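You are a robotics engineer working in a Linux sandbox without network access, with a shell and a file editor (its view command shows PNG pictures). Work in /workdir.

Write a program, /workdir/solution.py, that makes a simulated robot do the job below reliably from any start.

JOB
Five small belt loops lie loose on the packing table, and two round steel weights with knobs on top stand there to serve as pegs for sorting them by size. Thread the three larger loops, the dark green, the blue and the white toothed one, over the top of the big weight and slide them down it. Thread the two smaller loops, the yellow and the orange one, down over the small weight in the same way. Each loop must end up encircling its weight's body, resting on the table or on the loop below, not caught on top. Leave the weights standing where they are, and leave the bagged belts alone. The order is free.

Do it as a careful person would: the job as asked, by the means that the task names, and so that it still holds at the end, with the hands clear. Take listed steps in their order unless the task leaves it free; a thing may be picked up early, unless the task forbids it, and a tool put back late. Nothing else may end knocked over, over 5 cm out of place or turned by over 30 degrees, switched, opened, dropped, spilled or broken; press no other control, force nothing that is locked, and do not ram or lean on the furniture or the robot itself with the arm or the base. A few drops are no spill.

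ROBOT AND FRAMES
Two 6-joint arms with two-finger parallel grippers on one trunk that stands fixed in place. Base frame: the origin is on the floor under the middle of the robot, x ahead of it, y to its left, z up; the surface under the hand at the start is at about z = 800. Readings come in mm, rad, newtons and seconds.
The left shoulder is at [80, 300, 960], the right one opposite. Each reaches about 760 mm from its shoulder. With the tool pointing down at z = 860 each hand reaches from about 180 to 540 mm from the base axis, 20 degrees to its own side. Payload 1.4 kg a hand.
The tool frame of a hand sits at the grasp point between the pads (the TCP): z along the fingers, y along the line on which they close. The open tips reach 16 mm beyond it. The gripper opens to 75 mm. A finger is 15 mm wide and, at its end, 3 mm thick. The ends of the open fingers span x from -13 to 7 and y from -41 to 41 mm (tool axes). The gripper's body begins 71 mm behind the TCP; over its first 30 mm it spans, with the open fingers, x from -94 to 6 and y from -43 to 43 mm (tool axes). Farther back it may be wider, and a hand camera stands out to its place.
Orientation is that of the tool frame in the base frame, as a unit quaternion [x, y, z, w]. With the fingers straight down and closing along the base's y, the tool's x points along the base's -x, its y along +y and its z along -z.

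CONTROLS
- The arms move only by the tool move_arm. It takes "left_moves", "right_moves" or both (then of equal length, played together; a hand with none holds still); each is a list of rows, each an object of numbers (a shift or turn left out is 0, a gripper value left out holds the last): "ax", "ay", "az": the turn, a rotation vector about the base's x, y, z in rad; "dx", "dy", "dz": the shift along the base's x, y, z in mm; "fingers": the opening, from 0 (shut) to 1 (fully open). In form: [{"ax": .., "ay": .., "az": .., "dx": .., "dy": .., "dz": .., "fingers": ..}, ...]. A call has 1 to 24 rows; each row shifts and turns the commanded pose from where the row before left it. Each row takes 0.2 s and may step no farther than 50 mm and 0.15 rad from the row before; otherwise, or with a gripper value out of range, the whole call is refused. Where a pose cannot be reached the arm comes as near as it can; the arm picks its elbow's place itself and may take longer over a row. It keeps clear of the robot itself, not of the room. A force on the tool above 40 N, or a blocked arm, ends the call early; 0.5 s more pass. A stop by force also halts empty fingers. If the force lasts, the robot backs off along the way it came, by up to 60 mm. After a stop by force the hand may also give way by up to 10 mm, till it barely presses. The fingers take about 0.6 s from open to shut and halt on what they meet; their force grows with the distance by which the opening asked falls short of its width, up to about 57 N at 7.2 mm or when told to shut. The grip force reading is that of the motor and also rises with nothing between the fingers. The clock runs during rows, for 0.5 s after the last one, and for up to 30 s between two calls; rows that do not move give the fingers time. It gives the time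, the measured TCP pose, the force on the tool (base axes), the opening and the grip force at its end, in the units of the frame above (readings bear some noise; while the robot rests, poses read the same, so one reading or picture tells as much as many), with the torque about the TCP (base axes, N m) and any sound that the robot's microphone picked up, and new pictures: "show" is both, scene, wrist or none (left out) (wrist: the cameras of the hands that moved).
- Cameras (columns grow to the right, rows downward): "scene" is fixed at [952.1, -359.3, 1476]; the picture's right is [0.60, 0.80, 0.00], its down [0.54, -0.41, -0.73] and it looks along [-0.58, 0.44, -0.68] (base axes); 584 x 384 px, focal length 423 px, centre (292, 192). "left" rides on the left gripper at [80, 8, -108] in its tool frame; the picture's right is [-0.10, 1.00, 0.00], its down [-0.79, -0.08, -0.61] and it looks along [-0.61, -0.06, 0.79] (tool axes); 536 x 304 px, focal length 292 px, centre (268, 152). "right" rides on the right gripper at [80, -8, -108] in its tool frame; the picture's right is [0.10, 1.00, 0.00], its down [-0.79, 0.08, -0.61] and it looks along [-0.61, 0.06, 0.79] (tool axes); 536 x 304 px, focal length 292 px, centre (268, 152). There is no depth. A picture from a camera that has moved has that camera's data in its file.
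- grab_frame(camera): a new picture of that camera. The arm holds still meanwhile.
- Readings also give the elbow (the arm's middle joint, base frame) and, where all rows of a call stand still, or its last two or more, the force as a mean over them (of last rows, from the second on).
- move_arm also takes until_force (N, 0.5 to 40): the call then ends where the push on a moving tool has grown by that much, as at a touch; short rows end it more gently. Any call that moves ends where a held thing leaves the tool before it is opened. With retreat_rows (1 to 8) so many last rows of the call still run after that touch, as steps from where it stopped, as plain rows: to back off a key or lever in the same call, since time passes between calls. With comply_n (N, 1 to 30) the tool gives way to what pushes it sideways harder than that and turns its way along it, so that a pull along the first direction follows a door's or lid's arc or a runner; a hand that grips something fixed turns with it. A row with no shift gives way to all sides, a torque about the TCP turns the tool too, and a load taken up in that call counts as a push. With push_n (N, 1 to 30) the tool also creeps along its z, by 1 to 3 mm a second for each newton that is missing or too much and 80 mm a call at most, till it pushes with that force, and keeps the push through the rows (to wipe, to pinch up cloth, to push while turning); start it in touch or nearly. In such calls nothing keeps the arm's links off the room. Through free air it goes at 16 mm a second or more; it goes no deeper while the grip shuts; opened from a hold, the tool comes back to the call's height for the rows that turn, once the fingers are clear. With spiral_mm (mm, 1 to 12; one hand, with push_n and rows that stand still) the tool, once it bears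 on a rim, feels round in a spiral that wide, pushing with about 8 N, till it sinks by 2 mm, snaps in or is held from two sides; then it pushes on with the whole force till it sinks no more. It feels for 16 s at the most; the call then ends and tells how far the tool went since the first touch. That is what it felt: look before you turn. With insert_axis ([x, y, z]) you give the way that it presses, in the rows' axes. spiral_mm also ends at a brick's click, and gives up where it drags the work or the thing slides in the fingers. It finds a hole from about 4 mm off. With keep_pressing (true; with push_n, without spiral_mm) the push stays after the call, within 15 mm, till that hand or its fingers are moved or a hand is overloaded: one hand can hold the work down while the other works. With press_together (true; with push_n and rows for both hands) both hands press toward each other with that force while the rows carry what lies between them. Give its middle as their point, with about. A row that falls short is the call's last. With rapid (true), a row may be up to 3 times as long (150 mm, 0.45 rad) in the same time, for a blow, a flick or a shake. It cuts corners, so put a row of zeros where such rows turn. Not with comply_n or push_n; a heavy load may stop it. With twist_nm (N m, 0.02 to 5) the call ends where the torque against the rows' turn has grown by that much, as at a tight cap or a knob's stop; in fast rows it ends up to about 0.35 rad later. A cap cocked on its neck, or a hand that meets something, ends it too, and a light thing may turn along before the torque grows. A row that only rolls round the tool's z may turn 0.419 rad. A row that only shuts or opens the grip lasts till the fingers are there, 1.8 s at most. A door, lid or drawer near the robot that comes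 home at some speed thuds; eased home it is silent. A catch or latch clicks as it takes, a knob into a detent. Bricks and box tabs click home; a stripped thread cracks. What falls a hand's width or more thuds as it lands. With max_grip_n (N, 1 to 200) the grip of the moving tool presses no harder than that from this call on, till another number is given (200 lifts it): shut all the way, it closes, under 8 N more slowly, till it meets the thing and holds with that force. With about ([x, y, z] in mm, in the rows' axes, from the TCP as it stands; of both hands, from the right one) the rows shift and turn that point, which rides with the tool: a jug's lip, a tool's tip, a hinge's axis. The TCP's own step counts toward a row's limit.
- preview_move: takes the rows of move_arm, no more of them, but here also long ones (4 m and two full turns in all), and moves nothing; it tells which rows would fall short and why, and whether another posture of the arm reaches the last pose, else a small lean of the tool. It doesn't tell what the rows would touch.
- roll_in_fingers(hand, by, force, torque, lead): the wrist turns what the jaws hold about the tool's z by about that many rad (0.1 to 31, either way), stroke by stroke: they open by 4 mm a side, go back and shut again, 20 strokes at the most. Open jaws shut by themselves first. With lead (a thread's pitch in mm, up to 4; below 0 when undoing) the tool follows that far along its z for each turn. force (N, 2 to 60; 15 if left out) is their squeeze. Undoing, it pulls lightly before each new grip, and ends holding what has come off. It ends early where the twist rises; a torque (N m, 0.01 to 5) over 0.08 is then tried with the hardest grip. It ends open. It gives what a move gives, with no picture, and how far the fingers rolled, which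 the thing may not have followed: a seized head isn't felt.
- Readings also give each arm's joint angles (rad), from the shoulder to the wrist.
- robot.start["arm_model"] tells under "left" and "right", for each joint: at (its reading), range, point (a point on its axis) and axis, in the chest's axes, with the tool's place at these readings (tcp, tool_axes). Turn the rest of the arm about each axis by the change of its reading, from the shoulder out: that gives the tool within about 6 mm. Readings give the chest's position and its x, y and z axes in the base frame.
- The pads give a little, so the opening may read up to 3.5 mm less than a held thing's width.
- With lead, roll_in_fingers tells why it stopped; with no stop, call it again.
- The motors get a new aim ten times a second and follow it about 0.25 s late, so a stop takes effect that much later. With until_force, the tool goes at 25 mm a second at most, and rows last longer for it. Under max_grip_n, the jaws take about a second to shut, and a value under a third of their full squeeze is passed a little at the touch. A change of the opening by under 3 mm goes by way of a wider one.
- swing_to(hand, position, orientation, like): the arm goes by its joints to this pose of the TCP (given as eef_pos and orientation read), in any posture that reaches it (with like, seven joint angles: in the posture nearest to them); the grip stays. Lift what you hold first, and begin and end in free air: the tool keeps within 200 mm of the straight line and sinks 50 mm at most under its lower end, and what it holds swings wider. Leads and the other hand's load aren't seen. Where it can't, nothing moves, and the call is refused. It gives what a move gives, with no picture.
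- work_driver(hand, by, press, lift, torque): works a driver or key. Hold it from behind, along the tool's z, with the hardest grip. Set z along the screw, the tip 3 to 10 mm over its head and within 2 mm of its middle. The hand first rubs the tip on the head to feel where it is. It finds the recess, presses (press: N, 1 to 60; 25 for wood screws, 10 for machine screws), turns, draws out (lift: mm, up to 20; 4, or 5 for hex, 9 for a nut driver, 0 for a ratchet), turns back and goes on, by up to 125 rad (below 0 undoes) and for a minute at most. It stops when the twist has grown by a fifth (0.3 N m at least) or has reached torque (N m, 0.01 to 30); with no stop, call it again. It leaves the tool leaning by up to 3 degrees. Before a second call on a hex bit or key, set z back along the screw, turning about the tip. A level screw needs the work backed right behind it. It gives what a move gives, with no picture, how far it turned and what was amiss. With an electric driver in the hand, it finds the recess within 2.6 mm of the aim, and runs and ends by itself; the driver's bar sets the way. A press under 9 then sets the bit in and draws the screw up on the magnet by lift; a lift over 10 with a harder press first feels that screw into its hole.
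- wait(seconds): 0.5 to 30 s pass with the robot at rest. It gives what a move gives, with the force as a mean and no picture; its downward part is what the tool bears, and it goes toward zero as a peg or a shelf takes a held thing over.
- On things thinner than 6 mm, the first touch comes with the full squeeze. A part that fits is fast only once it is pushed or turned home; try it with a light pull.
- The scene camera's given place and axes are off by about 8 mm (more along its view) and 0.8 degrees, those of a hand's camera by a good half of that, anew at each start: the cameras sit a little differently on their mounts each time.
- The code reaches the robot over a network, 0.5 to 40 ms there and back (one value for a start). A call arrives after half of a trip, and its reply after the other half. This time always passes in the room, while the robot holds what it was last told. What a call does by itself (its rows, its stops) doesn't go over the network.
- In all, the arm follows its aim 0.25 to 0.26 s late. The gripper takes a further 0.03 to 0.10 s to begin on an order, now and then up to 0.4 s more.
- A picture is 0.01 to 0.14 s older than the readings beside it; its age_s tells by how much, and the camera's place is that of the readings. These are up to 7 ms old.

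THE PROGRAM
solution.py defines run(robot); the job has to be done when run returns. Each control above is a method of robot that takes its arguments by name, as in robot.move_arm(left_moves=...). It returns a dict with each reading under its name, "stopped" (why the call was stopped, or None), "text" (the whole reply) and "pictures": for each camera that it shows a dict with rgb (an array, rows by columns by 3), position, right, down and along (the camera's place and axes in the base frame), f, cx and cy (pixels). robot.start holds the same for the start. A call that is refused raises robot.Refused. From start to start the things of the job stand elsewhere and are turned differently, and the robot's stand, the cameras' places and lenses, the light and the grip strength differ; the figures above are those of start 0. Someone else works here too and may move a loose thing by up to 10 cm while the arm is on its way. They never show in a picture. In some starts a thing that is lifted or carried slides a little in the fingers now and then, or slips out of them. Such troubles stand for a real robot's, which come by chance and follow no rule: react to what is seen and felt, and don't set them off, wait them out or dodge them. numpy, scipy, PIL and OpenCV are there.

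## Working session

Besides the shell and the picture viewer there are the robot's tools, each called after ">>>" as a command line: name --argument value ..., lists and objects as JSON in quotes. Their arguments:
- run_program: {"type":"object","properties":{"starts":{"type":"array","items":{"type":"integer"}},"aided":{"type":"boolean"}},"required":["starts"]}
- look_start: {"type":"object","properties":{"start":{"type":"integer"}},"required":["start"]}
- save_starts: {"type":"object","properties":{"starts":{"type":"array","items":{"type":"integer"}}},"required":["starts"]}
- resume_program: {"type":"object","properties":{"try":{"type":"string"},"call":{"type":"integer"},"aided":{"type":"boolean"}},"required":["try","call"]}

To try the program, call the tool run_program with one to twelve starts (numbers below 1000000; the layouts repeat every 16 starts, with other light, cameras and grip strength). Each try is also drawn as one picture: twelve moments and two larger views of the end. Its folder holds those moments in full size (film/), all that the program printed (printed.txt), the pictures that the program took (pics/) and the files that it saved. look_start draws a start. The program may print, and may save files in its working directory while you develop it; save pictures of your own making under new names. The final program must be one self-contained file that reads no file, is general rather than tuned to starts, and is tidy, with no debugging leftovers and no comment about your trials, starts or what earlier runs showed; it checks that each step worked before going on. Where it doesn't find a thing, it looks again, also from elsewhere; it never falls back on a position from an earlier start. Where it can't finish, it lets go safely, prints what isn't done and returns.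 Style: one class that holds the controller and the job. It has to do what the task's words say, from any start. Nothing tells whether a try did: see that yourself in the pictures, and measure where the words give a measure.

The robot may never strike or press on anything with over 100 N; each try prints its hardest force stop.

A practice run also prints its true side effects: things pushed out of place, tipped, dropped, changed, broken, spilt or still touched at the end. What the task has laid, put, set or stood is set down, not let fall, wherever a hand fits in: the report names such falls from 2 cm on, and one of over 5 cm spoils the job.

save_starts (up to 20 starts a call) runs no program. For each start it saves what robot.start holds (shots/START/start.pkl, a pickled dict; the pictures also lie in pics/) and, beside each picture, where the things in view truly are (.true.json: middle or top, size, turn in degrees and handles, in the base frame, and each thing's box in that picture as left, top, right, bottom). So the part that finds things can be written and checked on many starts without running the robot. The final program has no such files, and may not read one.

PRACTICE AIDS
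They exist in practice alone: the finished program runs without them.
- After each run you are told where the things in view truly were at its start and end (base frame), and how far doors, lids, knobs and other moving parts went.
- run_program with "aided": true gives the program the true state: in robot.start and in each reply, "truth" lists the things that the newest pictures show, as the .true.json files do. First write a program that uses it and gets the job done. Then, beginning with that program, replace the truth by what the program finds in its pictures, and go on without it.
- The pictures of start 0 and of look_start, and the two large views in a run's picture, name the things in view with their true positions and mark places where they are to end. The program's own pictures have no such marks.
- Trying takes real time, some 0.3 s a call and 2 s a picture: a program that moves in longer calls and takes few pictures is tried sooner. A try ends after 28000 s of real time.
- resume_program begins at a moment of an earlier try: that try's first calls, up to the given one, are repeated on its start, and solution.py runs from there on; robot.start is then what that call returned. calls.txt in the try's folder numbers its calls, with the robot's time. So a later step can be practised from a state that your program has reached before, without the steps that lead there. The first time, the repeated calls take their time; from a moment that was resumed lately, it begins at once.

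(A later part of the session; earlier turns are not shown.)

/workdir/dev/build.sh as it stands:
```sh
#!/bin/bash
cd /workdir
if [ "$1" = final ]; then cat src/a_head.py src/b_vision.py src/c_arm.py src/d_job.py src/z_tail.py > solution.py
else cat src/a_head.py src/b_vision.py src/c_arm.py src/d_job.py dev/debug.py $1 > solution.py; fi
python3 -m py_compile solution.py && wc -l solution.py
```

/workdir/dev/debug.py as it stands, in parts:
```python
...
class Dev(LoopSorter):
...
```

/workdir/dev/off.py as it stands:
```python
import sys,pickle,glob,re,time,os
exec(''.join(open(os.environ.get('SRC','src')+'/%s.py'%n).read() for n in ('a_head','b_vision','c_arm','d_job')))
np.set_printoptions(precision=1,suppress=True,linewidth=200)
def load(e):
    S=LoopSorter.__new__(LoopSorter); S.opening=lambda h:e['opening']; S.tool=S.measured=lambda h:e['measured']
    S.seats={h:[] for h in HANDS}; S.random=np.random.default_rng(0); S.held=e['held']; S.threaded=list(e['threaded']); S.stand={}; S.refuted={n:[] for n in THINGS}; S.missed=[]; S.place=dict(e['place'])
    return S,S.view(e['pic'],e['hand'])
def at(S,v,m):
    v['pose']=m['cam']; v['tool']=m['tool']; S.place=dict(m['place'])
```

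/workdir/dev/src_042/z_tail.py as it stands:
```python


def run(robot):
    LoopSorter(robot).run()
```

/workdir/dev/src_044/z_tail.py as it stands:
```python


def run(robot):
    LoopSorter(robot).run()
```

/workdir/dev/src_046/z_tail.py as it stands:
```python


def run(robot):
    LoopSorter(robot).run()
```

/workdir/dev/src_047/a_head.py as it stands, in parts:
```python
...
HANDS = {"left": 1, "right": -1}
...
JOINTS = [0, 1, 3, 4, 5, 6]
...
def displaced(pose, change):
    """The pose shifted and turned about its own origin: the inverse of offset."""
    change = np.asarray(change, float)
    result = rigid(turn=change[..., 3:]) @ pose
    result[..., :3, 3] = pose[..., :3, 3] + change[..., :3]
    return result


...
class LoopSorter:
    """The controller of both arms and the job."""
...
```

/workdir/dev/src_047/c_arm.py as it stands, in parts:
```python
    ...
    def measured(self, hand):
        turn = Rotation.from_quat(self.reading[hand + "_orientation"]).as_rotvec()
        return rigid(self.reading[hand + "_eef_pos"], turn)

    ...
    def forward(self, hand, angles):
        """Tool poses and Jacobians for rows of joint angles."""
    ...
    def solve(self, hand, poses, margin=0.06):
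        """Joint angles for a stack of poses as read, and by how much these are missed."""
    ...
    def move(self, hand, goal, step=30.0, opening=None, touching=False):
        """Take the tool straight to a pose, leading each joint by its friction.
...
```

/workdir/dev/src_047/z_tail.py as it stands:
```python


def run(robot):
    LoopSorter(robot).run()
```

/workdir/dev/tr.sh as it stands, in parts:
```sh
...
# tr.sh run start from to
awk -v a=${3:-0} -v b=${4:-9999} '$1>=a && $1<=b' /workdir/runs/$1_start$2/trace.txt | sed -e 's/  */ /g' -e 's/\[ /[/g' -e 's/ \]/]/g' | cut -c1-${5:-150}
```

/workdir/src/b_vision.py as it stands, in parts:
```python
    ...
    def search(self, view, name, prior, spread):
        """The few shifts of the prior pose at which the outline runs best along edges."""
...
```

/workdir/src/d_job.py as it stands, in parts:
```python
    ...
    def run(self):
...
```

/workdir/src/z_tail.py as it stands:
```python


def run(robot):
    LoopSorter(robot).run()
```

```bash
cd /workdir && mkdir -p dev/src_050 && cp src/* dev/src_050/; for s in 317 208 145; do echo "== $s"; grep -n "SETBACK" runs/050_start$s/trace.txt | cut -d: -f1 | while read n; do sed -n "$((n-24)),${n}p" runs/050_start$s/trace.txt | sed -e 's/  */ /g' -e 's/\[ /[/g' -e 's/ \]/]/g' | grep -v "match v.* \(big\|small\)" | cut -c1-150; echo; done; done
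```

```text
== 317
 77 146.7 rel seen [-76.6 -65.9 80.7] true [-70. -69. 78.] tilt 1.9 2 fix [-6.5 14.4 0.] [1.2 2. -0.]
 77 146.7 DESCENT orange (array([0. , 0. , 46.6]), 4.5) (array([0.5, 2. , 30.8]), 2.4) (array([1.5, 3.5, 12.]), 0.7)
 78 149.9 move l [568.5 175.9 909.9] lean 19 hd -10 miss [-0.6 -1.2 0.7] rot 0.3 F [-14.1, 3.5, -3.0] op 4.9 
 79 151.7 move l [568.5 175.9 862.5] lean 19 hd -10 miss [0.8 -0. 2.9] rot 0.2 F [8.1, -1.6, 0.3] op 4.9 
 80 152.4 match v26 orange 0.82 [0.1 -0.4 -0.6] [-0.1 -0. 0.] n 64 sp 5.0
 80 152.4 rel seen [1.8 -4.9 25.7] true [3. -5. 25.] tilt 0.4 1 fix [-3.9 9.9 -2.1] [0.8 1.8 -0.]
 81 154.2 move l [568.5 176.2 863.2] lean 18 hd -10 miss [1.2 0.5 3.5] rot 0.6 F [7.6, -2.7, 0.1] op 4.9 
 82 155.0 match v27 orange 0.81 [-0. 0.2 0.1] [0.1 -0.1 0.] n 64 sp 5.0
 82 155.0 rel seen [-1.6 -2.4 27.5] true [0. -3. 27.] tilt 0.6 1 fix [-3.9 7.8 -2.4] [0.5 2. -0.]
 83 156.8 move l [568.5 176. 863.] lean 18 hd -10 miss [0.6 0.2 2.1] rot 0.3 F [11.7, -3.3, -0.1] op 4.9 
 84 158.2 move l [569. 178. 847.2] lean 18 hd -10 miss [-0.4 1.1 0.5] rot 0.2 F [1.5, -0.3, 1.1] op 4.9 
 85 158.9 match v28 orange 0.79 [-0.2 -0.2 0.4] [0.1 -0.1 0.] n 64 sp 5.0
 85 158.9 rel seen [1.8 0.9 15.7] true [3. 1. 15.] tilt 0.1 0 fix [-2.7 8. -1.9] [0.3 2.2 -0.]
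 86 160.5 move l [569.3 178.3 846.7] lean 18 hd -10 miss [1. -1.4 2.2] rot 0.4 F [2.5, -1.1, -1.0] op 4.9 
 87 161.5 move l [569.3 178.3 846.7] lean 18 hd -10 miss [0.3 -0.5 -0.5] rot 0.3 F [4.1, -0.9, -1.4] op 4.9 
 88 163.1 move l [570.3 179.8 827.9] lean 18 hd -10 miss [-2.1 1. -13.5] rot 0.8 F [7.6, -3.1, 8.3] op 4.7 T
 89 163.8 match v29 orange 0.79 [0.5 -0.1 0.2] [-1.4 0.7 -0.] n 59 sp 5.0
 89 163.8 rel seen [4. 2.5 10.6] true [5. 2. 11.] tilt 2.0 1 fix [-3. 8.1 -1.7] [0.2 2.3 -0.]
 89 163.8 SETBACK the orange loop caught on the small weight

143 250.7 fix [-8.8 3.9 1.4] [0.7 2.8 -0.]
144 252.1 move r [587.3 -179.3 844.] lean 30 hd -25 miss [1.2 -0.5 1.5] rot 0.4 F [-5.3, -1.0, 0.2] op 29.5 
145 254.2 move r [587.3 -179.3 810.4] lean 30 hd -25 miss [-0.4 -0.2 -9.] rot 0.4 F [-0.2, -0.4, 5.1] op 29.5 T
146 255.1 move r [587.3 -179.3 824.] lean 30 hd -25 miss [1.4 0.4 2.5] rot 0.4 F [-1.8, 0.1, -2.9] op 29.5 T
147 256.1 move r [587.3 -179.3 824.] lean 30 hd -25 miss [1.1 0.1 2.4] rot 0.4 F [1.2, 0.7, -1.7] op 29.5 
148 257.0 move r [587.3 -179.3 824.] lean 30 hd -25 miss [0.8 0.2 1.2] rot 0.4 F [3.0, 0.9, -1.6] op 29.5 
149 258.1 grip 0.0 -> 2.0
150 260.4 move r [587.8 -179.2 916.2] lean 30 hd -25 miss [-0.5 -0.2 1.1] rot 0.1 F [-4.8, -0.9, -2.0] op 2.0 
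151 261.1 match v49 green 0.81 [-0.1 -0.4 -2.4] [-0.4 -0.2 4.3] n 75 sp 5.0
152 264.8 move r [434.4 49.2 918.6] lean 30 hd 34 miss [0.2 -1. -0.2] rot 0.3 F [-4.0, -4.6, -1.4] op 2.0 
153 265.5 match v50 green 0.79 [-0.8 -1.3 0.6] [-0.4 0.2 -0.2] n 75 sp 5.0
153 265.5 rel seen [-106.4 68.2 64.2] true [-111. 63. 64.] tilt 2.8 3 fix [-10. 10. -1.8] [-0.5 0.8 -0.]
153 265.5 DESCENT green (array([0., 0., 74.]), 3.0) (array([0. , 0. , 52.1]), 3.0) (array([0. , 0. , 44.1]), 3.0)
154 267.9 move r [528.1 -11.3 917.5] lean 30 hd 16 miss [0.3 1.1 -0.] rot 0.5 F [-1.4, 0.1, -0.3] op 1.8 
155 269.2 move r [528.1 -11.3 897.5] lean 30 hd 16 miss [2.4 -0.6 4.2] rot 0.5 F [-4.8, -3.8, -0.2] op 1.8 
156 269.9 match v51 green 0.72 [-0.3 0.4 0.3] [0.4 0.2 -0.4] n 75 sp 5.0
156 269.9 rel seen [-5.2 -2.1 41.8] true [-8. -4. 44.] tilt 0.4 2 fix [-12.5 7. -3.4] [-0.3 0. -0.]
157 271.9 move r [528.6 -11.6 897.4] lean 30 hd 16 miss [-0.6 -0.2 0.1] rot 0.5 F [-6.2, -3.1, -1.6] op 1.8 
158 272.6 match v52 green 0.78 [0.6 -0.4 -0.1] [-0.1 -0.1 0.1] n 75 sp 5.0
158 272.6 rel seen [0.4 1.1 47.7] true [-3. -1. 50.] tilt 0.4 2 fix [-13.8 8.4 -3.4] [-0.4 -0. -0.]
159 274.9 move r [528. -11.2 875.6] lean 30 hd 16 miss [-0.9 -0.5 -9.8] rot 1.0 F [2.6, 2.0, 6.5] op 1.8 
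159 274.9 SETBACK the green loop caught on the big weight

== 208
 80 138.8 match v27 orange 0.79 [0.4 -0.5 -0.1] [-0.1 -0.2 -0.] n 69 sp 5.0
 80 138.8 rel seen [-82.4 -70.7 77.] true [-81. -70. 76.] tilt 3.1 2 fix [-6.8 10.7 -2.8] [2.4 1.8 -0.]
 80 138.8 DESCENT orange (array([0. , 0. , 46.6]), 4.5) (array([0.5, 1.5, 30.8]), 2.9) (array([0., 3., 12.]), 1.5)
 81 141.9 move l [587. 153. 911.5] lean 25 hd -10 miss [-0.8 -0.7 1.9] rot 0.3 F [-14.0, 4.4, -4.2] op 5.8 
 82 143.8 move l [587. 153. 864.1] lean 25 hd -10 miss [1.5 -0.3 11.5] rot 0.9 F [5.5, -2.3, 1.1] op 5.8 
 83 144.5 match v28 orange 0.75 [-0.7 0.4 0.1] [0.8 -0.1 0.] n 70 sp 5.0
 83 144.5 rel seen [-3.5 -0. 19.4] true [-1. -1. 18.] tilt 1.2 2 fix [-7.8 9.9 -3.] [1.9 1.7 -0.]
 84 146.5 move l [587.8 152.9 863.7] lean 25 hd -10 miss [-1.1 0.3 -6.3] rot 0.4 F [-4.9, 2.2, -2.3] op 5.8 
 85 147.5 move l [587.8 152.9 863.7] lean 25 hd -10 miss [-0. 1.3 -0.] rot 0.4 F [1.1, -0.7, 1.9] op 5.8 
 86 148.9 move l [588.3 154.4 847.9] lean 25 hd -10 miss [1. 0.4 -1.] rot 0.2 F [0.7, -0.5, 1.7] op 5.8 
 87 149.7 match v29 orange 0.76 [0.1 0.1 -0.6] [0. 0.1 0.] n 67 sp 5.0
 87 149.7 rel seen [-0.5 -1.5 16.3] true [1. -2. 15.] tilt 0.2 1 fix [-8. 7.1 -2.3] [1.9 1.7 -0.]
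 88 151.4 move l [588.1 154.3 848.5] lean 25 hd -10 miss [-0.1 0.8 0.3] rot 0.2 F [3.2, -1.1, -0.6] op 5.8 
 89 152.2 match v30 orange 0.75 [-0.2 0.1 0.3] [0.1 -0.1 0.] n 68 sp 5.0
 89 152.2 rel seen [0.3 1.3 14.1] true [2. 1. 13.] tilt 0.1 1 fix [-8.2 7.6 -3.6] [1.8 1.7 -0.]
 90 154.5 move l [587.8 155.8 829.4] lean 25 hd -10 miss [-3.1 2. -13.] rot 1.0 F [6.4, -2.5, 6.4] op 5.8 T
 91 155.2 match v31 orange 0.78 [0.3 -0. -0.3] [-0.3 0.4 -0.] n 65 sp 5.0
 91 155.2 rel seen [4.3 0.3 10.5] true [5. 0. 11.] tilt 1.0 0 fix [-7.3 7.2 -2.7] [1.7 1.8 -0.]
 91 155.2 SETBACK the orange loop caught on the small weight

== 145
158 258.5 move r [459.1 -66.9 916.1] lean 29 hd 37 miss [-1.4 -0.4 1.4] rot 0.2 F [1.2, 0.2, -2.0] op 1.4 
159 259.2 match v49 green 0.80 [-2.9 2.3 1.5] [0. -0.5 -5.1] n 86 sp 5.0
160 261.0 move r [556. -115. 914.7] lean 30 hd 29 miss [-0.4 -2.2 1.] rot 0.5 F [-4.9, -1.1, -1.3] op 1.4 
161 261.7 match v50 green 0.84 [0.2 0. 0.4] [-0. -0.3 -0.5] n 85 sp 5.0
161 261.7 rel seen [-19.4 -129.9 64.5] true [-18. -130. 65.] tilt 1.1 1 fix [4.9 -16.9 -8.6] [-1.8 3.4 -0.1]
161 261.7 DESCENT green (array([-1. , 2.5, 74.]), 3.0) (array([-1. , 2.5, 52.1]), 3.0) (array([-1. , 2.5, 44.1]), 3.0)
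162 265.0 move r [558.5 15.4 914.3] lean 29 hd 56 miss [-3.7 -3.6 -7.2] rot 3.7 F [-11.8, -6.6, -1.8] op 1.4 
163 266.4 move r [558.5 15.4 894.3] lean 29 hd 56 miss [-0.7 -0.2 -2.6] rot 1.0 F [0.5, 0.3, 0.5] op 1.4 
164 267.1 match v51 green 0.82 [-0.2 -0.1 -0.] [-0. 0. 0.] n 85 sp 5.0
164 267.1 rel seen [-0.3 -2.9 47.2] true [-1. -3. 48.] tilt 1.3 1 fix [4.8 -22.4 -11.7] [-2.5 2.7 -0.1]
165 268.8 move r [558.7 15.4 894.3] lean 29 hd 56 miss [0.1 0.8 -0.4] rot 1.6 F [4.3, 2.4, 0.5] op 1.4 
166 269.5 match v52 green 0.85 [0. -0.1 -0.] [0. 0. -0.2] n 85 sp 5.0
166 269.5 rel seen [0.3 -0. 46.9] true [0. 0. 48.] tilt 1.5 1 fix [5.8 -24.2 -12.7] [-2.6 2.8 -0.1]
167 271.5 move r [558.5 15.4 894.3] lean 29 hd 56 miss [-0.2 1.8 0.7] rot 1.5 F [-1.7, -0.6, -1.6] op 1.4 
168 272.6 move r [558.5 15.4 894.3] lean 29 hd 56 miss [0. 1.5 0.6] rot 1.5 F [-1.4, -1.5, -1.4] op 1.4 
169 273.8 move r [558.5 15.4 894.3] lean 29 hd 56 miss [-0.4 1.3 3.1] rot 1.5 F [9.8, 5.0, 0.1] op 1.4 
170 275.0 move r [558.5 15.4 894.3] lean 29 hd 56 miss [2.9 -0.2 -12.3] rot 2.2 F [-3.0, -2.8, -0.5] op 1.4 
171 276.2 move r [558.5 15.4 894.3] lean 29 hd 56 miss [0.4 1.6 18.1] rot 0.6 F [-3.2, -1.1, -1.4] op 1.4 
172 277.6 move r [558.5 15.4 894.3] lean 29 hd 56 miss [0. -0.6 -7.4] rot 2.3 F [-3.3, -2.1, -1.6] op 1.4 
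173 279.3 move r [558.5 15.4 872.4] lean 29 hd 56 miss [-1.5 -0.9 -11.7] rot 1.6 F [4.8, 3.0, 5.7] op 1.4 
173 279.3 SETBACK the green loop caught on the big weight
```

```bash
cd /workdir && python3 - <<'EOF'
import glob,re,numpy as np
for f in sorted(glob.glob('runs/050_start*/trace.txt')):
    prev={}; small=[]; big=[]
    for l in open(f):
        m=re.search(r'move (\w) \[([^\]]*)\].*miss \[([^\]]*)\]',l)
        if m:
            g=np.array(m[2].split(),float); v=np.array(m[3].split(),float); h=m[1]
            if not l.rstrip().endswith('T'):
                (small if h in prev and np.linalg.norm(g-prev[h])<3 else big).append(v)
            prev[h]=g
    small,big=np.array(small),np.array(big)
    print(f[9:-10],'settle n',len(small),'|z|',np.percentile(abs(small[:,2]),[50,90,100]).round(1),'xy',np.percentile(np.linalg.norm(small[:,:2],axis=1),[50,90]).round(1),' long n',len(big),'|z|',np.percentile(abs(big[:,2]),[50,90,100]).round(1), open(f).read().split('leads')[-1].strip().replace('.0','').replace(' ','')[:150])
EOF
```

```text
start14 settle n 18 |z| [1.6 3.  4.8] xy [1.4 2.2]  long n 63 |z| [2.  5.  9.1] {'left':[[3,15,-8,13,6,7],[-3,-12,-22,4,-3,-3]],'right':[[2,10,4,9,5,7],[-2,-14,-8,-13,-1,-5]]}
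start145 settle n 27 |z| [ 1.2  7.  18.1] xy [1.3 1.9]  long n 69 |z| [ 1.6  4.4 20.6] {'left':[[4,3,19,-6,6,6],[-0,-19,8,-15,-2,-2]],'right':[[1,1,22,-12,5,6],[-4,-22,10,-13,-6,-2]]}
start208 settle n 19 |z| [1.2 3.5 6.3] xy [1.3 1.6]  long n 65 |z| [ 1.3  3.  11.5] {'left':[[-0,11,1,11,3,2],[-5,-13,-18,-7,-7,-9]],'right':[[1,7,15,3,2,6],[-2,-24,-3,-12,-7,-3]]}
start211 settle n 13 |z| [0.8 1.9 2.8] xy [0.9 1.5]  long n 57 |z| [0.9 2.2 6. ] {'left':[[2,15,0,7,3,2],[-4,-12,-13,-0,-5,-5]],'right':[[3,10,3,7,4,6],[-2,-15,-8,-1,1,-5]]}
start224 settle n 13 |z| [1.4 4.6 7. ] xy [1.  1.9]  long n 66 |z| [1.  2.3 7.9] {'left':[[1,17,-2,8,6,5],[-1,-10,-20,-3,-4,-5]],'right':[[2,11,0,7,6,5],[-2,-12,-14,-4,-6,-3]]}
start28 settle n 13 |z| [0.8 3.3 5.7] xy [0.8 2.1]  long n 58 |z| [0.8 2.  3.9] {'left':[[4,16,6,5,6,8],[-3,-13,-15,-6,-5,-3]],'right':[[4,10,10,3,4,4],[-4,-17,-2,-13,-5,-6]]}
start316 settle n 22 |z| [1.1 3.7 5.9] xy [1.4 2.9]  long n 58 |z| [1.1 2.9 5.1] {'left':[[2,14,0,10,3,3],[-2,-14,-13,-0,-5,-6]],'right':[[0,13,6,5,1,1],[-5,-11,-8,-7,-4,-9]]}
start317 settle n 22 |z| [1.5 2.4 4.1] xy [1.  1.7]  long n 67 |z| [1.2 3.5 9.8] {'left':[[4,16,-4,11,2,5],[-3,-13,-22,1,-5,-2]],'right':[[2,13,2,13,8,4],[-2,-17,-17,-5,-3,-6]]}
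start409 settle n 29 |z| [1.7 4.3 9.8] xy [1.  2.3]  long n 60 |z| [ 1.2  3.1 10.6] {'left':[[1,13,-3,10,5,5],[-2,-11,-16,1,-5,-2]],'right':[[1,8,15,0,3,4],[-4,-18,2,-18,-7,-7]]}
start412 settle n 13 |z| [1.1 3.  4.1] xy [1.  1.8]  long n 58 |z| [1.2 3.1 4.3] {'left':[[4,10,7,8,5,6],[-2,-13,-11,-6,-5,-3]],'right':[[3,-1,22,-11,1,2],[-4,-19,12,-18,-8,-7]]}
start414 settle n 22 |z| [1.8 4.1 7.3] xy [1.6 2.7]  long n 63 |z| [ 1.1  3.3 11.5] {'left':[[4,8,6,5,4,5],[-3,-13,-4,-8,-2,-5]],'right':[[0,4,13,2,1,4],[-4,-18,-0,-9,-6,-6]]}
start50 settle n 22 |z| [1.3 4.  5. ] xy [1.5 3.2]  long n 57 |z| [1.1 3.3 5.7] {'left':[[5,11,4,6,6,7],[-1,-12,-11,-3,-2,-3]],'right':[[2,14,9,7,3,5],[-4,-17,-12,-6,-2,-4]]}
```

```bash
cd /workdir && cat > dev/x7.py <<'EOF'
def experiment(d):
    log=[]; play=d.play; move=d.move
    def mv(hand,goal,step=30.0,opening=None,touching=False):
        rec=dict(hand=hand,touching=touching,before=d.measured(hand),cmd0=d.command[hand].copy(),aim=displaced(goal,-d.fix[hand]),lead=d.lead[hand].copy(),q0=d.reading[hand+'_joint angles'],held=d.held,t=d.reading['time'])
        m=move(hand,goal,step,opening,touching)
        rec.update(after=d.measured(hand),cmd=d.command[hand].copy(),q=d.reading[hand+'_joint angles'],F=d.reading[hand+'_wrist_force']); log.append(rec)
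        return m
    d.move=mv
    try: Dev.run(d)
    finally: pickle.dump(dict(log=log,model=d.start['arm_model'],chest=d.start['chest position']),open('moves.pkl','wb'))
EOF
dev/build.sh dev/x7.py
```

```text
1215 solution.py
```

>>> run_program --starts '[145,208,230,231,232,233,234,235]' --aided true

```text
start 145: the program ran to its end; ended at 300 s after 187 calls; force stops 0; side effects: none; picture: runs/051_start145/film.png
truly, at the start (base frame, mm): 60 mm flat belt middle [421.0, 39.0, 806.0], turned -113.0 degrees; check weight middle [570.0, 154.0, 819.0], turned 45.0 degrees; 54 mm flat belt middle [417.0, 187.0, 804.0], turned -151.0 degrees; 90 mm timing belt middle [481.0, -84.0, 808.0], turned 81.0 degrees; check weight middle [575.0, 0.0, 833.0], turned -15.0 degrees; 90 mm flat belt middle [454.0, -203.0, 808.0], turned 110.0 degrees; green belt middle [699.0, -123.0, 806.0], turned 17.0 degrees; packing list middle [790.0, 280.0, 800.0], its own corners [[736.0, 163.0, 800.0], [918.0, 268.0, 801.0], [844.0, 397.0, 800.0], [662.0, 292.0, 800.0]], 100% lying open
truly, at the end (base frame, mm): 60 mm flat belt middle [569.0, 152.0, 814.0], turned -90.0 degrees; check weight middle [572.0, 158.0, 819.0], turned 46.0 degrees; 54 mm flat belt middle [574.0, 157.0, 804.0], turned -145.0 degrees; 90 mm timing belt middle [575.0, -6.0, 824.0], turned 82.0 degrees; check weight middle [575.0, 0.0, 833.0], turned -15.0 degrees; 90 mm flat belt middle [570.0, 0.0, 808.0], turned 140.0 degrees; green belt middle [576.0, 1.0, 850.0], turned 103.0 degrees
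Setback: the orange loop caught on the small weight.
Done: the blue loop lies round the body of the big weight.
Done: the white loop lies round the body of the big weight.
Done: the orange loop lies round the body of the small weight.
Done: the yellow loop lies round the body of the small weight.
Not done in full: the green loop lies round the neck of the big weight, on its shoulder. Its hole is narrower than the body.

start 208: the program ran to its end; ended at 265 s after 161 calls; force stops 0; side effects: none; picture: runs/051_start208/film.png
truly, at the start (base frame, mm): 60 mm flat belt middle [412.0, 70.0, 806.0], turned -34.0 degrees; check weight middle [592.0, 124.0, 819.0], turned -86.0 degrees; 54 mm flat belt middle [496.0, 207.0, 804.0], turned 77.0 degrees; 90 mm timing belt middle [438.0, -44.0, 808.0], turned 93.0 degrees; check weight middle [528.0, 51.0, 833.0], turned 10.0 degrees; 90 mm flat belt middle [429.0, -193.0, 808.0], turned -157.0 degrees; green belt middle [611.0, -147.0, 806.0], turned 49.0 degrees; packing list middle [790.0, 280.0, 800.0], its own corners [[736.0, 163.0, 800.0], [918.0, 268.0, 801.0], [844.0, 397.0, 800.0], [662.0, 292.0, 800.0]], 100% lying open
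truly, at the end (base frame, mm): 60 mm flat belt middle [588.0, 126.0, 814.0], turned -1.0 degrees; check weight middle [592.0, 122.0, 819.0], turned -85.0 degrees; 54 mm flat belt middle [592.0, 126.0, 804.0], turned 79.0 degrees; 90 mm timing belt middle [527.0, 57.0, 824.0], turned 110.0 degrees; check weight middle [529.0, 50.0, 833.0], turned 10.0 degrees; 90 mm flat belt middle [522.0, 49.0, 808.0], turned -132.0 degrees; green belt middle [529.0, 49.0, 850.0], turned 79.0 degrees
Done: the blue loop lies round the body of the big weight.
Done: the white loop lies round the body of the big weight.
Done: the orange loop lies round the body of the small weight.
Done: the yellow loop lies round the body of the small weight.
Not done in full: the green loop lies round the neck of the big weight, on its shoulder. Its hole is narrower than the body.

start 230: the program ran to its end; ended at 253 s after 160 calls; force stops 0; side effects: none; picture: runs/051_start230/film.png
truly, at the start (base frame, mm): 60 mm flat belt middle [447.0, 7.0, 806.0], turned -78.0 degrees; check weight middle [631.0, 130.0, 819.0], turned 3.0 degrees; 54 mm flat belt middle [465.0, 171.0, 804.0], turned 45.0 degrees; 90 mm timing belt middle [466.0, -126.0, 808.0], turned 8.0 degrees; check weight middle [609.0, -88.0, 833.0], turned 73.0 degrees; 90 mm flat belt middle [425.0, -241.0, 808.0], turned 71.0 degrees; green belt middle [617.0, -242.0, 806.0], turned 80.0 degrees
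truly, at the end (base frame, mm): 60 mm flat belt middle [631.0, 136.0, 814.0], turned -68.0 degrees; check weight middle [631.0, 129.0, 819.0], turned 0.0 degrees; 54 mm flat belt middle [630.0, 133.0, 804.0], turned 49.0 degrees; 90 mm timing belt middle [604.0, -84.0, 824.0], turned 19.0 degrees; check weight middle [609.0, -88.0, 833.0], turned 73.0 degrees; 90 mm flat belt middle [601.0, -86.0, 808.0], turned 104.0 degrees; green belt middle [609.0, -83.0, 850.0], turned 95.0 degrees
Done: the blue loop lies round the body of the big weight.
Done: the white loop lies round the body of the big weight.
Done: the orange loop lies round the body of the small weight.
Done: the yellow loop lies round the body of the small weight.
Not done in full: the green loop lies round the neck of the big weight, on its shoulder. Its hole is narrower than the body.

start 231: the program ran to its end; ended at 252 s after 155 calls; force stops 0; side effects: none; picture: runs/051_start231/film.png
truly, at the start (base frame, mm): 60 mm flat belt middle [383.0, 90.0, 806.0], turned -113.0 degrees; check weight middle [466.0, 110.0, 819.0], turned 90.0 degrees; 54 mm flat belt middle [377.0, 322.0, 804.0], turned -71.0 degrees; 90 mm timing belt middle [412.0, -68.0, 808.0], turned 127.0 degrees; check weight middle [545.0, -40.0, 833.0], turned 98.0 degrees; 90 mm flat belt middle [432.0, -205.0, 808.0], turned 87.0 degrees; green belt middle [658.0, -166.0, 806.0], turned -148.0 degrees; packing list middle [740.0, 280.0, 800.0], its own corners [[686.0, 163.0, 800.0], [868.0, 268.0, 801.0], [794.0, 397.0, 800.0], [612.0, 292.0, 800.0]], 100% lying open; bag of belts middle [701.0, -562.0, 890.0], turned 93.0 degrees
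truly, at the end (base frame, mm): 60 mm flat belt middle [461.0, 113.0, 806.0], turned -53.0 degrees; check weight middle [465.0, 110.0, 819.0], turned 90.0 degrees; 54 mm flat belt middle [466.0, 114.0, 816.0], turned -91.0 degrees; 90 mm timing belt middle [540.0, -39.0, 824.0], turned 135.0 degrees; check weight middle [546.0, -40.0, 833.0], turned 98.0 degrees; 90 mm flat belt middle [538.0, -38.0, 808.0], turned 112.0 degrees; green belt middle [546.0, -40.0, 850.0], turned -96.0 degrees
Done: the blue loop lies round the body of the big weight.
Done: the white loop lies round the body of the big weight.
Done: the orange loop lies round the body of the small weight.
Done: the yellow loop lies round the body of the small weight.
Not done in full: the green loop lies round the neck of the big weight, on its shoulder. Its hole is narrower than the body.

start 232: the program ran to its end; ended at 241 s after 152 calls; force stops 0; side effects: none; picture: runs/051_start232/film.png
truly, at the start (base frame, mm): 60 mm flat belt middle [355.0, 78.0, 806.0], turned -78.0 degrees; check weight middle [449.0, 201.0, 819.0], turned 158.0 degrees; 54 mm flat belt middle [350.0, 309.0, 804.0], turned 123.0 degrees; 90 mm timing belt middle [326.0, -44.0, 808.0], turned 122.0 degrees; check weight middle [466.0, -48.0, 833.0], turned -63.0 degrees; 90 mm flat belt middle [400.0, -160.0, 808.0], turned 90.0 degrees; green belt middle [541.0, -226.0, 806.0], turned 143.0 degrees; packing list middle [740.0, 330.0, 800.0], its own corners [[686.0, 213.0, 800.0], [868.0, 318.0, 801.0], [794.0, 447.0, 800.0], [612.0, 342.0, 800.0]], 100% lying open; bag of belts middle [701.0, -512.0, 890.0], turned 93.0 degrees
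truly, at the end (base frame, mm): 60 mm flat belt middle [446.0, 200.0, 814.0], turned -78.0 degrees; check weight middle [450.0, 204.0, 819.0], turned 159.0 degrees; 54 mm flat belt middle [449.0, 200.0, 804.0], turned 102.0 degrees; 90 mm timing belt middle [461.0, -53.0, 824.0], turned 48.0 degrees; check weight middle [466.0, -48.0, 833.0], turned -63.0 degrees; 90 mm flat belt middle [462.0, -53.0, 808.0], turned 37.0 degrees; green belt middle [466.0, -48.0, 850.0], turned 168.0 degrees
Done: the blue loop lies round the body of the big weight.
Done: the white loop lies round the body of the big weight.
Done: the orange loop lies round the body of the small weight.
Done: the yellow loop lies round the body of the small weight.
Not done in full: the green loop lies round the neck of the big weight, on its shoulder. Its hole is narrower than the body.

start 233: the program ran to its end; ended at 271 s after 173 calls; force stops 0; side effects: none; picture: runs/051_start233/film.png
truly, at the start (base frame, mm): 60 mm flat belt middle [581.0, 111.0, 806.0], turned -148.0 degrees; check weight middle [605.0, 237.0, 819.0], turned -44.0 degrees; 54 mm flat belt middle [469.0, 342.0, 804.0], turned -47.0 degrees; 90 mm timing belt middle [499.0, 4.0, 808.0], turned 164.0 degrees; check weight middle [606.0, -30.0, 833.0], turned 74.0 degrees; 90 mm flat belt middle [459.0, -124.0, 808.0], turned 170.0 degrees; green belt middle [698.0, -137.0, 806.0], turned -115.0 degrees
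truly, at the end (base frame, mm): 60 mm flat belt middle [607.0, 235.0, 811.0], turned -119.0 degrees; check weight middle [605.0, 233.0, 819.0], turned -45.0 degrees; 54 mm flat belt middle [604.0, 235.0, 804.0], turned -60.0 degrees; 90 mm timing belt middle [605.0, -25.0, 824.0], turned 160.0 degrees; check weight middle [606.0, -31.0, 833.0], turned 74.0 degrees; 90 mm flat belt middle [599.0, -28.0, 808.0], turned 160.0 degrees; green belt middle [608.0, -29.0, 850.0], turned -97.0 degrees
Setback: the green loop caught on the big weight.
Done: the blue loop lies round the body of the big weight.
Done: the white loop lies round the body of the big weight.
Done: the orange loop lies round the body of the small weight.
Done: the yellow loop lies round the body of the small weight.
Not done in full: the green loop lies round the neck of the big weight, on its shoulder. Its hole is narrower than the body.

start 234: the program ran to its end; ended at 267 s after 162 calls; force stops 0; side effects: none; picture: runs/051_start234/film.png
truly, at the start (base frame, mm): 60 mm flat belt middle [483.0, 44.0, 806.0], turned 32.0 degrees; check weight middle [590.0, 176.0, 819.0], turned -81.0 degrees; 54 mm flat belt middle [417.0, 225.0, 804.0], turned -140.0 degrees; 90 mm timing belt middle [490.0, -70.0, 808.0], turned -83.0 degrees; check weight middle [581.0, -89.0, 833.0], turned 178.0 degrees; 90 mm flat belt middle [501.0, -193.0, 808.0], turned -29.0 degrees; green belt middle [670.0, -154.0, 806.0], turned -6.0 degrees; packing list middle [790.0, 280.0, 800.0], its own corners [[736.0, 163.0, 800.0], [918.0, 268.0, 801.0], [844.0, 397.0, 800.0], [662.0, 292.0, 800.0]], 100% lying open
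truly, at the end (base frame, mm): 60 mm flat belt middle [593.0, 182.0, 814.0], turned 58.0 degrees; check weight middle [592.0, 176.0, 819.0], turned -81.0 degrees; 54 mm flat belt middle [592.0, 174.0, 804.0], turned -151.0 degrees; 90 mm timing belt middle [576.0, -86.0, 808.0], turned -79.0 degrees; check weight middle [581.0, -89.0, 833.0], turned 178.0 degrees; 90 mm flat belt middle [573.0, -89.0, 824.0], turned -18.0 degrees; green belt middle [583.0, -88.0, 850.0], turned -39.0 degrees
Done: the blue loop lies round the body of the big weight.
Done: the white loop lies round the body of the big weight.
Done: the orange loop lies round the body of the small weight.
Done: the yellow loop lies round the body of the small weight.
Not done in full: the green loop lies round the neck of the big weight, on its shoulder. Its hole is narrower than the body.

start 235: the program ran to its end; ended at 251 s after 158 calls; force stops 0; side effects: none; picture: runs/051_start235/film.png
truly, at the start (base frame, mm): 60 mm flat belt middle [334.0, 149.0, 806.0], turned -54.0 degrees; check weight middle [470.0, 253.0, 819.0], turned 36.0 degrees; 54 mm flat belt middle [390.0, 338.0, 804.0], turned -66.0 degrees; 90 mm timing belt middle [343.0, -37.0, 808.0], turned -168.0 degrees; check weight middle [467.0, 68.0, 833.0], turned -40.0 degrees; 90 mm flat belt middle [384.0, -155.0, 808.0], turned 118.0 degrees; green belt middle [614.0, -95.0, 806.0], turned -160.0 degrees; packing list middle [740.0, 330.0, 800.0], its own corners [[686.0, 213.0, 800.0], [868.0, 318.0, 801.0], [794.0, 447.0, 800.0], [612.0, 342.0, 800.0]], 100% lying open; bag of belts middle [701.0, -512.0, 890.0], turned 93.0 degrees
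truly, at the end (base frame, mm): 60 mm flat belt middle [467.0, 244.0, 814.0], turned -33.0 degrees; check weight middle [470.0, 249.0, 819.0], turned 35.0 degrees; 54 mm flat belt middle [467.0, 252.0, 804.0], turned -60.0 degrees; 90 mm timing belt middle [460.0, 70.0, 824.0], turned 164.0 degrees; check weight middle [467.0, 68.0, 833.0], turned -40.0 degrees; 90 mm flat belt middle [472.0, 62.0, 808.0], turned 137.0 degrees; green belt middle [467.0, 67.0, 850.0], turned 169.0 degrees
Done: the blue loop lies round the body of the big weight.
Done: the white loop lies round the body of the big weight.
Done: the orange loop lies round the body of the small weight.
Done: the yellow loop lies round the body of the small weight.
Not done in full: the green loop lies round the neck of the big weight, on its shoulder. Its hole is narrower than the body.
```

```bash
cd /workdir && export OMP_NUM_THREADS=1 OPENBLAS_NUM_THREADS=1; cat > dev/t_lead.py <<'EOF'
exec(open('dev/off.py').read())
out={}
for f in sorted(glob.glob('runs/051_*/moves.pkl')):
    D=pickle.load(open(f,'rb')); S=LoopSorter.__new__(LoopSorter); S.start={'arm_model':D['model'],'chest position':D['chest']}
    for hand in HANDS:
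        L=[r for r in D['log'] if r['hand']==hand]
        sol=lambda k:S.solve(hand,np.array([r[k] for r in L]),-0.1)[0]
        q0,q1,qc=sol('before'),sol('after'),sol('cmd'); qa=S.solve(hand,np.array([r['aim'] for r in L]),0.05)[0]
        J=S.forward(hand,q1)[1]
        out[f[9:-10],hand]=dict(q0=q0,q1=q1,qc=qc,qa=qa,J=J,touch=np.array([r['touching'] for r in L]),real=np.array([r['q'] for r in L])[:,JOINTS],real0=np.array([r['q0'] for r in L])[:,JOINTS],
             cmd=np.array([r['cmd'] for r in L]),after=np.array([r['after'] for r in L]),lead=np.array([r['lead'] for r in L]))
pickle.dump(out,open('/tmp/lead.pkl','wb'))
# batch fits: need = qc - q1 for joints that moved
for key,d in out.items():
    moved=(np.abs(d['real']-d['real0'])>0.004)&~d['touch'][:,None]; way=np.sign(d['real']-d['real0']); need=d['qc']-d['q1']; Ji=np.linalg.inv(d['J'])
    n=len(need); I=np.tile(np.eye(6),(n,1,1)); H=I*way[:,None,:]
    res=[]
    for name,X in (('h',H),('h+o',np.dstack([H,I])),('h+c3',np.dstack([H,Ji[:,:,:3]])),('h+c6',np.dstack([H,Ji])),('h+o+c6',np.dstack([H,I,Ji]))):
        th=np.linalg.lstsq(X[moved],need[moved],None)[0]; r=(need-X@th)*moved
        res.append('%s %.2f'%(name,1000*np.sqrt((r[moved]**2).mean())))
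        if name=='h+c6': keep=th
    print(key[0],key[1][0],n,' '.join(res),'h',1000*keep[:6],'c',keep[6:9],1000*keep[9:])
EOF
python3 dev/t_lead.py
```

```text
start145 l 47 h 6.78 h+o 6.31 h+c3 6.35 h+c6 6.25 h+o+c6 6.08 h [1.8 8.3 4.4 3.  3.7 3.8] c [ 0.2 -0.2 -0.2] [ 2.  -2.4  1. ]
start145 r 70 h 9.05 h+o 7.58 h+c3 7.52 h+c6 7.41 h+o+c6 7.17 h [ 2.3 10.6  6.5  5.   3.5  3.5] c [ 0.3 -1.1  0.4] [ 0.4 -3.5 -1.7]
start208 l 57 h 7.08 h+o 6.95 h+c3 6.81 h+c6 6.67 h+o+c6 6.22 h [ 1.9 10.9  7.7  5.8  3.5  3.6] c [-0.1 -0.8  0.8] [-1.  -2.8 -3.1]
start208 r 43 h 5.04 h+o 4.74 h+c3 4.70 h+c6 4.59 h+o+c6 4.44 h [ 3.1 12.4  5.7  5.5  3.   2.6] c [ 0.5 -0.4  0.8] [ 1.7 -2.4  0.7]
start230 l 41 h 10.12 h+o 8.15 h+c3 7.50 h+c6 7.42 h+o+c6 7.01 h [ 3.3 12.5  4.6  4.2  4.6  2.9] c [ 1.  -1.8  0.8] [ 1.8 -2.  -1.5]
start230 r 58 h 8.01 h+o 6.08 h+c3 5.08 h+c6 5.01 h+o+c6 4.70 h [ 3.6 12.7  6.5  7.1  3.7  3.3] c [-0.7 -0.2  0.5] [ 1.5 -1.5 -0.7]
start231 l 39 h 6.75 h+o 5.70 h+c3 5.72 h+c6 5.55 h+o+c6 4.86 h [ 1.9 13.7  5.7  2.5  4.1  2.4] c [ 1.5 -0.1  1.5] [-0.9 -4.5 -0.4]
start231 r 54 h 6.16 h+o 5.78 h+c3 5.72 h+c6 5.60 h+o+c6 5.40 h [ 2.9 11.3  7.7  4.5  4.3  4.2] c [ 1.1 -0.1  0.1] [ 2.5 -1.3 -1.1]
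start232 l 38 h 7.07 h+o 4.62 h+c3 4.32 h+c6 4.27 h+o+c6 4.00 h [ 2.7 11.2  7.1  4.9  2.9  3.9] c [ 1.5 -0.1  1.3] [ 0.6 -2.3  0.1]
start232 r 54 h 6.15 h+o 5.25 h+c3 5.12 h+c6 4.88 h+o+c6 4.59 h [ 2.8 11.2  4.2  1.7  2.3  3.6] c [-0.2  0.2  1.1] [ 3.4 -2.3 -2.7]
start233 l 55 h 10.06 h+o 8.41 h+c3 7.89 h+c6 7.88 h+o+c6 7.68 h [2.1 7.8 4.7 3.6 2.7 3.1] c [ 0.6 -1.1 -0.4] [0.4 1.  0.1]
start233 r 56 h 8.27 h+o 6.53 h+c3 6.70 h+c6 6.63 h+o+c6 6.46 h [ 2.6 13.3  8.1  7.4  3.7  2.8] c [1.2 0.3 0.4] [-1.3 -1.8 -2.1]
start234 l 39 h 8.10 h+o 7.81 h+c3 7.74 h+c6 7.57 h+o+c6 6.93 h [ 3.3 10.8  4.7  3.4  4.7  4.1] c [-0.   1.  -0.3] [-1.7  3.4  3.1]
start234 r 63 h 8.97 h+o 8.33 h+c3 8.19 h+c6 8.15 h+o+c6 7.82 h [ 2.6 11.   5.9  4.4  4.   3.4] c [ 0.1  0.  -0.7] [ 1.1 -1.6  1.9]
start235 l 54 h 6.78 h+o 5.41 h+c3 5.29 h+c6 5.29 h+o+c6 5.15 h [ 2.5 11.3  6.   3.5  3.   2.9] c [ 0.9 -0.1  0.2] [ 0.3 -0.  -0.3]
start235 r 44 h 7.39 h+o 6.52 h+c3 6.39 h+c6 6.27 h+o+c6 6.02 h [ 2.3 10.5  6.   4.7  2.3  3. ] c [ 1.3 -0.9  1.2] [ 0.  -1.9 -3.2]
```

```bash
cd /workdir && cat > /tmp/a.py <<'EOF'
import pickle,numpy as np
np.set_printoptions(precision=1,suppress=True,linewidth=200)
out=pickle.load(open('/tmp/lead.pkl','rb'))
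C=lambda k:np.concatenate([d[k] for d in out.values()])
real,real0,qc,q1,qa,q0,touch,J=[C(k) for k in ('real','real0','qc','q1','qa','q0','touch','J')]
dq=real-real0; need=1000*(qc-q1)
print('model-real joints rms',1000*(q1-real).std(0))
for j in range(6):
    print('joint',j)
    for lo,hi in ((0.001,.004),(.004,.012),(.012,.04),(.04,.15),(.15,3)):
        s=''
        for w in (1,-1):
            m=(w*dq[:,j]>lo)&(w*dq[:,j]<=hi)&~touch
            s+='  %+d n%3d mean %6.1f sd %5.1f'%(w,m.sum(),need[m,j].mean(),need[m,j].std())
        print('   ',lo,hi,s)
print('by elbow')
for lo,hi in ((0,.7),(.7,.9),(.9,1.1),(1.1,1.4),(1.4,3)):
    m=(real[:,2]>lo)&(real[:,2]<=hi)&~touch
    e=np.einsum('nij,nj->ni',J,qa-q1)
    print(lo,hi,m.sum(),'joint err sd',1000*(qa-q1)[m].std(0),'cart',e[m,:3].std(0))
EOF
python3 /tmp/a.py
```

```text
model-real joints rms [0.8 1.4 2.6 2.  1.1 1. ]
joint 0
    0.001 0.004   +1 n 88 mean    2.1 sd   2.1  -1 n 98 mean   -0.6 sd   2.5
    0.004 0.012   +1 n 49 mean    3.1 sd   2.2  -1 n 41 mean   -1.3 sd   2.4
    0.012 0.04   +1 n 12 mean    4.5 sd   2.5  -1 n 15 mean   -3.3 sd   2.2
    0.04 0.15   +1 n 38 mean    3.6 sd   2.4  -1 n 34 mean   -3.0 sd   1.9
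    0.15 3   +1 n 70 mean    2.6 sd   2.3  -1 n 76 mean   -1.5 sd   2.9
joint 1
    0.001 0.004   +1 n 22 mean    9.6 sd  11.0  -1 n 28 mean   -8.6 sd  13.9
    0.004 0.012   +1 n 38 mean   10.9 sd   7.1  -1 n 47 mean  -11.4 sd  12.7
    0.012 0.04   +1 n 57 mean   11.7 sd   6.8  -1 n 82 mean  -11.6 sd  12.3
    0.04 0.15   +1 n 68 mean   11.8 sd   4.5  -1 n 63 mean  -11.4 sd  10.6
    0.15 3   +1 n 88 mean   11.6 sd   9.0  -1 n 97 mean  -10.4 sd   6.8
joint 2
    0.001 0.004   +1 n  2 mean    0.9 sd   3.0  -1 n  8 mean   -7.1 sd  10.8
    0.004 0.012   +1 n 16 mean    5.6 sd  10.3  -1 n 21 mean  -10.2 sd   8.0
    0.012 0.04   +1 n 30 mean   -1.1 sd  11.9  -1 n 37 mean   -8.7 sd  11.4
    0.04 0.15   +1 n122 mean    5.7 sd  10.9  -1 n 61 mean   -6.1 sd  10.5
    0.15 3   +1 n126 mean    4.0 sd   9.3  -1 n174 mean   -8.9 sd  13.1
joint 3
    0.001 0.004   +1 n  8 mean   -1.5 sd  12.1  -1 n 10 mean   -1.3 sd   8.4
    0.004 0.012   +1 n 28 mean    3.1 sd   6.5  -1 n 20 mean   -3.1 sd   8.4
    0.012 0.04   +1 n 39 mean    3.2 sd   7.4  -1 n 32 mean   -3.6 sd   7.9
    0.04 0.15   +1 n 92 mean    4.3 sd   6.5  -1 n 94 mean   -6.0 sd   9.0
    0.15 3   +1 n169 mean    4.8 sd   8.8  -1 n109 mean   -5.1 sd   7.1
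joint 4
    0.001 0.004   +1 n 60 mean    3.0 sd   3.7  -1 n 48 mean   -0.5 sd   4.4
    0.004 0.012   +1 n 67 mean    3.5 sd   3.1  -1 n 93 mean   -2.1 sd   3.8
    0.012 0.04   +1 n 55 mean    3.5 sd   3.8  -1 n 52 mean   -3.1 sd   3.7
    0.04 0.15   +1 n 31 mean    5.5 sd   3.1  -1 n 43 mean   -4.6 sd   3.4
    0.15 3   +1 n 14 mean    5.2 sd   3.6  -1 n  6 mean   -6.8 sd   3.1
joint 5
    0.001 0.004   +1 n 58 mean    4.4 sd   3.7  -1 n 87 mean   -1.5 sd   4.3
    0.004 0.012   +1 n 67 mean    3.4 sd   3.0  -1 n 64 mean   -3.0 sd   2.8
    0.012 0.04   +1 n 43 mean   -0.2 sd   6.3  -1 n 51 mean   -3.2 sd   3.0
    0.04 0.15   +1 n 28 mean    3.8 sd   4.8  -1 n 49 mean   -4.1 sd   3.4
    0.15 3   +1 n 36 mean    6.2 sd   3.3  -1 n 24 mean   -4.9 sd   2.6
by elbow
0 0.7 27 joint err sd [ 2.2 10.6 17.2 12.4  2.9  2.9] cart [1.3 1.  2.9]
0.7 0.9 84 joint err sd [ 1.6  7.3 14.   9.1  2.4  2.4] cart [1.  0.9 2.1]
0.9 1.1 173 joint err sd [2.1 5.  9.7 7.2 2.8 2.6] cart [1.2 1.1 2.3]
1.1 1.4 144 joint err sd [1.7 4.1 6.4 5.5 2.9 2.5] cart [1.  0.9 1.9]
1.4 3 187 joint err sd [2.1 4.8 6.4 4.7 2.9 2.4] cart [1.2 0.8 1.7]
```

```bash
cd /workdir && dev/build.sh
```

```text
1205 solution.py
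```

>>> resume_program --try "047_start317" --call 35 --aided true

```text
start 317: the program ran to its end; ended at 1073 s after 414 calls; force stops 0; side effects: small flat belt tipped; picture: runs/052_start317/film.png
truly, at the start (base frame, mm): 60 mm flat belt middle [486.0, 117.0, 806.0], turned 104.0 degrees; check weight middle [572.0, 146.0, 819.0], turned 63.0 degrees; 54 mm flat belt middle [391.0, 205.0, 804.0], turned 33.0 degrees; 90 mm timing belt middle [431.0, -48.0, 808.0], turned 160.0 degrees; check weight middle [549.0, 15.0, 833.0], turned -64.0 degrees; 90 mm flat belt middle [450.0, -160.0, 808.0], turned 90.0 degrees; green belt middle [624.0, -162.0, 806.0], turned 27.0 degrees; packing list middle [790.0, 330.0, 800.0], its own corners [[736.0, 213.0, 800.0], [918.0, 318.0, 801.0], [844.0, 447.0, 800.0], [662.0, 342.0, 800.0]], 100% lying open; bag of belts middle [751.0, -512.0, 890.0], turned 93.0 degrees
truly, at the end (base frame, mm): 60 mm flat belt middle [575.0, 154.0, 814.0], turned 113.0 degrees; check weight middle [573.0, 148.0, 819.0], turned 63.0 degrees; 54 mm flat belt middle [572.0, 144.0, 804.0], turned 46.0 degrees; 90 mm timing belt middle [431.0, -48.0, 808.0], turned 160.0 degrees; check weight middle [548.0, 19.0, 833.0], turned -66.0 degrees; 90 mm flat belt middle [551.0, 3.0, 840.0], turned 51.0 degrees; green belt middle [470.0, 176.0, 806.0], turned 112.0 degrees
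Setback: the blue loop is not where it was.
Setback: the blue loop is no longer in the fingers.
Setback: the blue loop or its goal is out of reach.
Setback: the blue loop or its goal is out of reach.
Setback: the blue loop or its goal is out of reach.
Setback: the blue loop or its goal is out of reach.
Setback: the blue loop or its goal is out of reach.
Setback: the blue loop or its goal is out of reach.
Setback: the blue loop or its goal is out of reach.
Setback: the blue loop or its goal is out of reach.
Setback: the blue loop or its goal is out of reach.
Setback: the blue loop or its goal is out of reach.
Setback: the blue loop or its goal is out of reach.
Setback: the blue loop or its goal is out of reach.
Setback: the blue loop or its goal is out of reach.
Setback: the blue loop or its goal is out of reach.
Setback: the blue loop or its goal is out of reach.
Setback: the blue loop or its goal is out of reach.
Setback: the blue loop or its goal is out of reach.
Setback: the blue loop or its goal is out of reach.
Setback: the big weight is not where it was.
Setback: not found: big.
Setback: not found: big.
Setback: not found: big.
Setback: not found: big.
Setback: not found: big.
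Setback: not found: big.
Setback: not found: big.
Setback: not found: big.
Setback: not found: big.
Not done: the blue loop is not on the big weight.
Not done: the white loop is not on the big weight.
Done: the orange loop lies round the body of the small weight.
Done: the yellow loop lies round the body of the small weight.
Not done: the green loop is not on the big weight.
```

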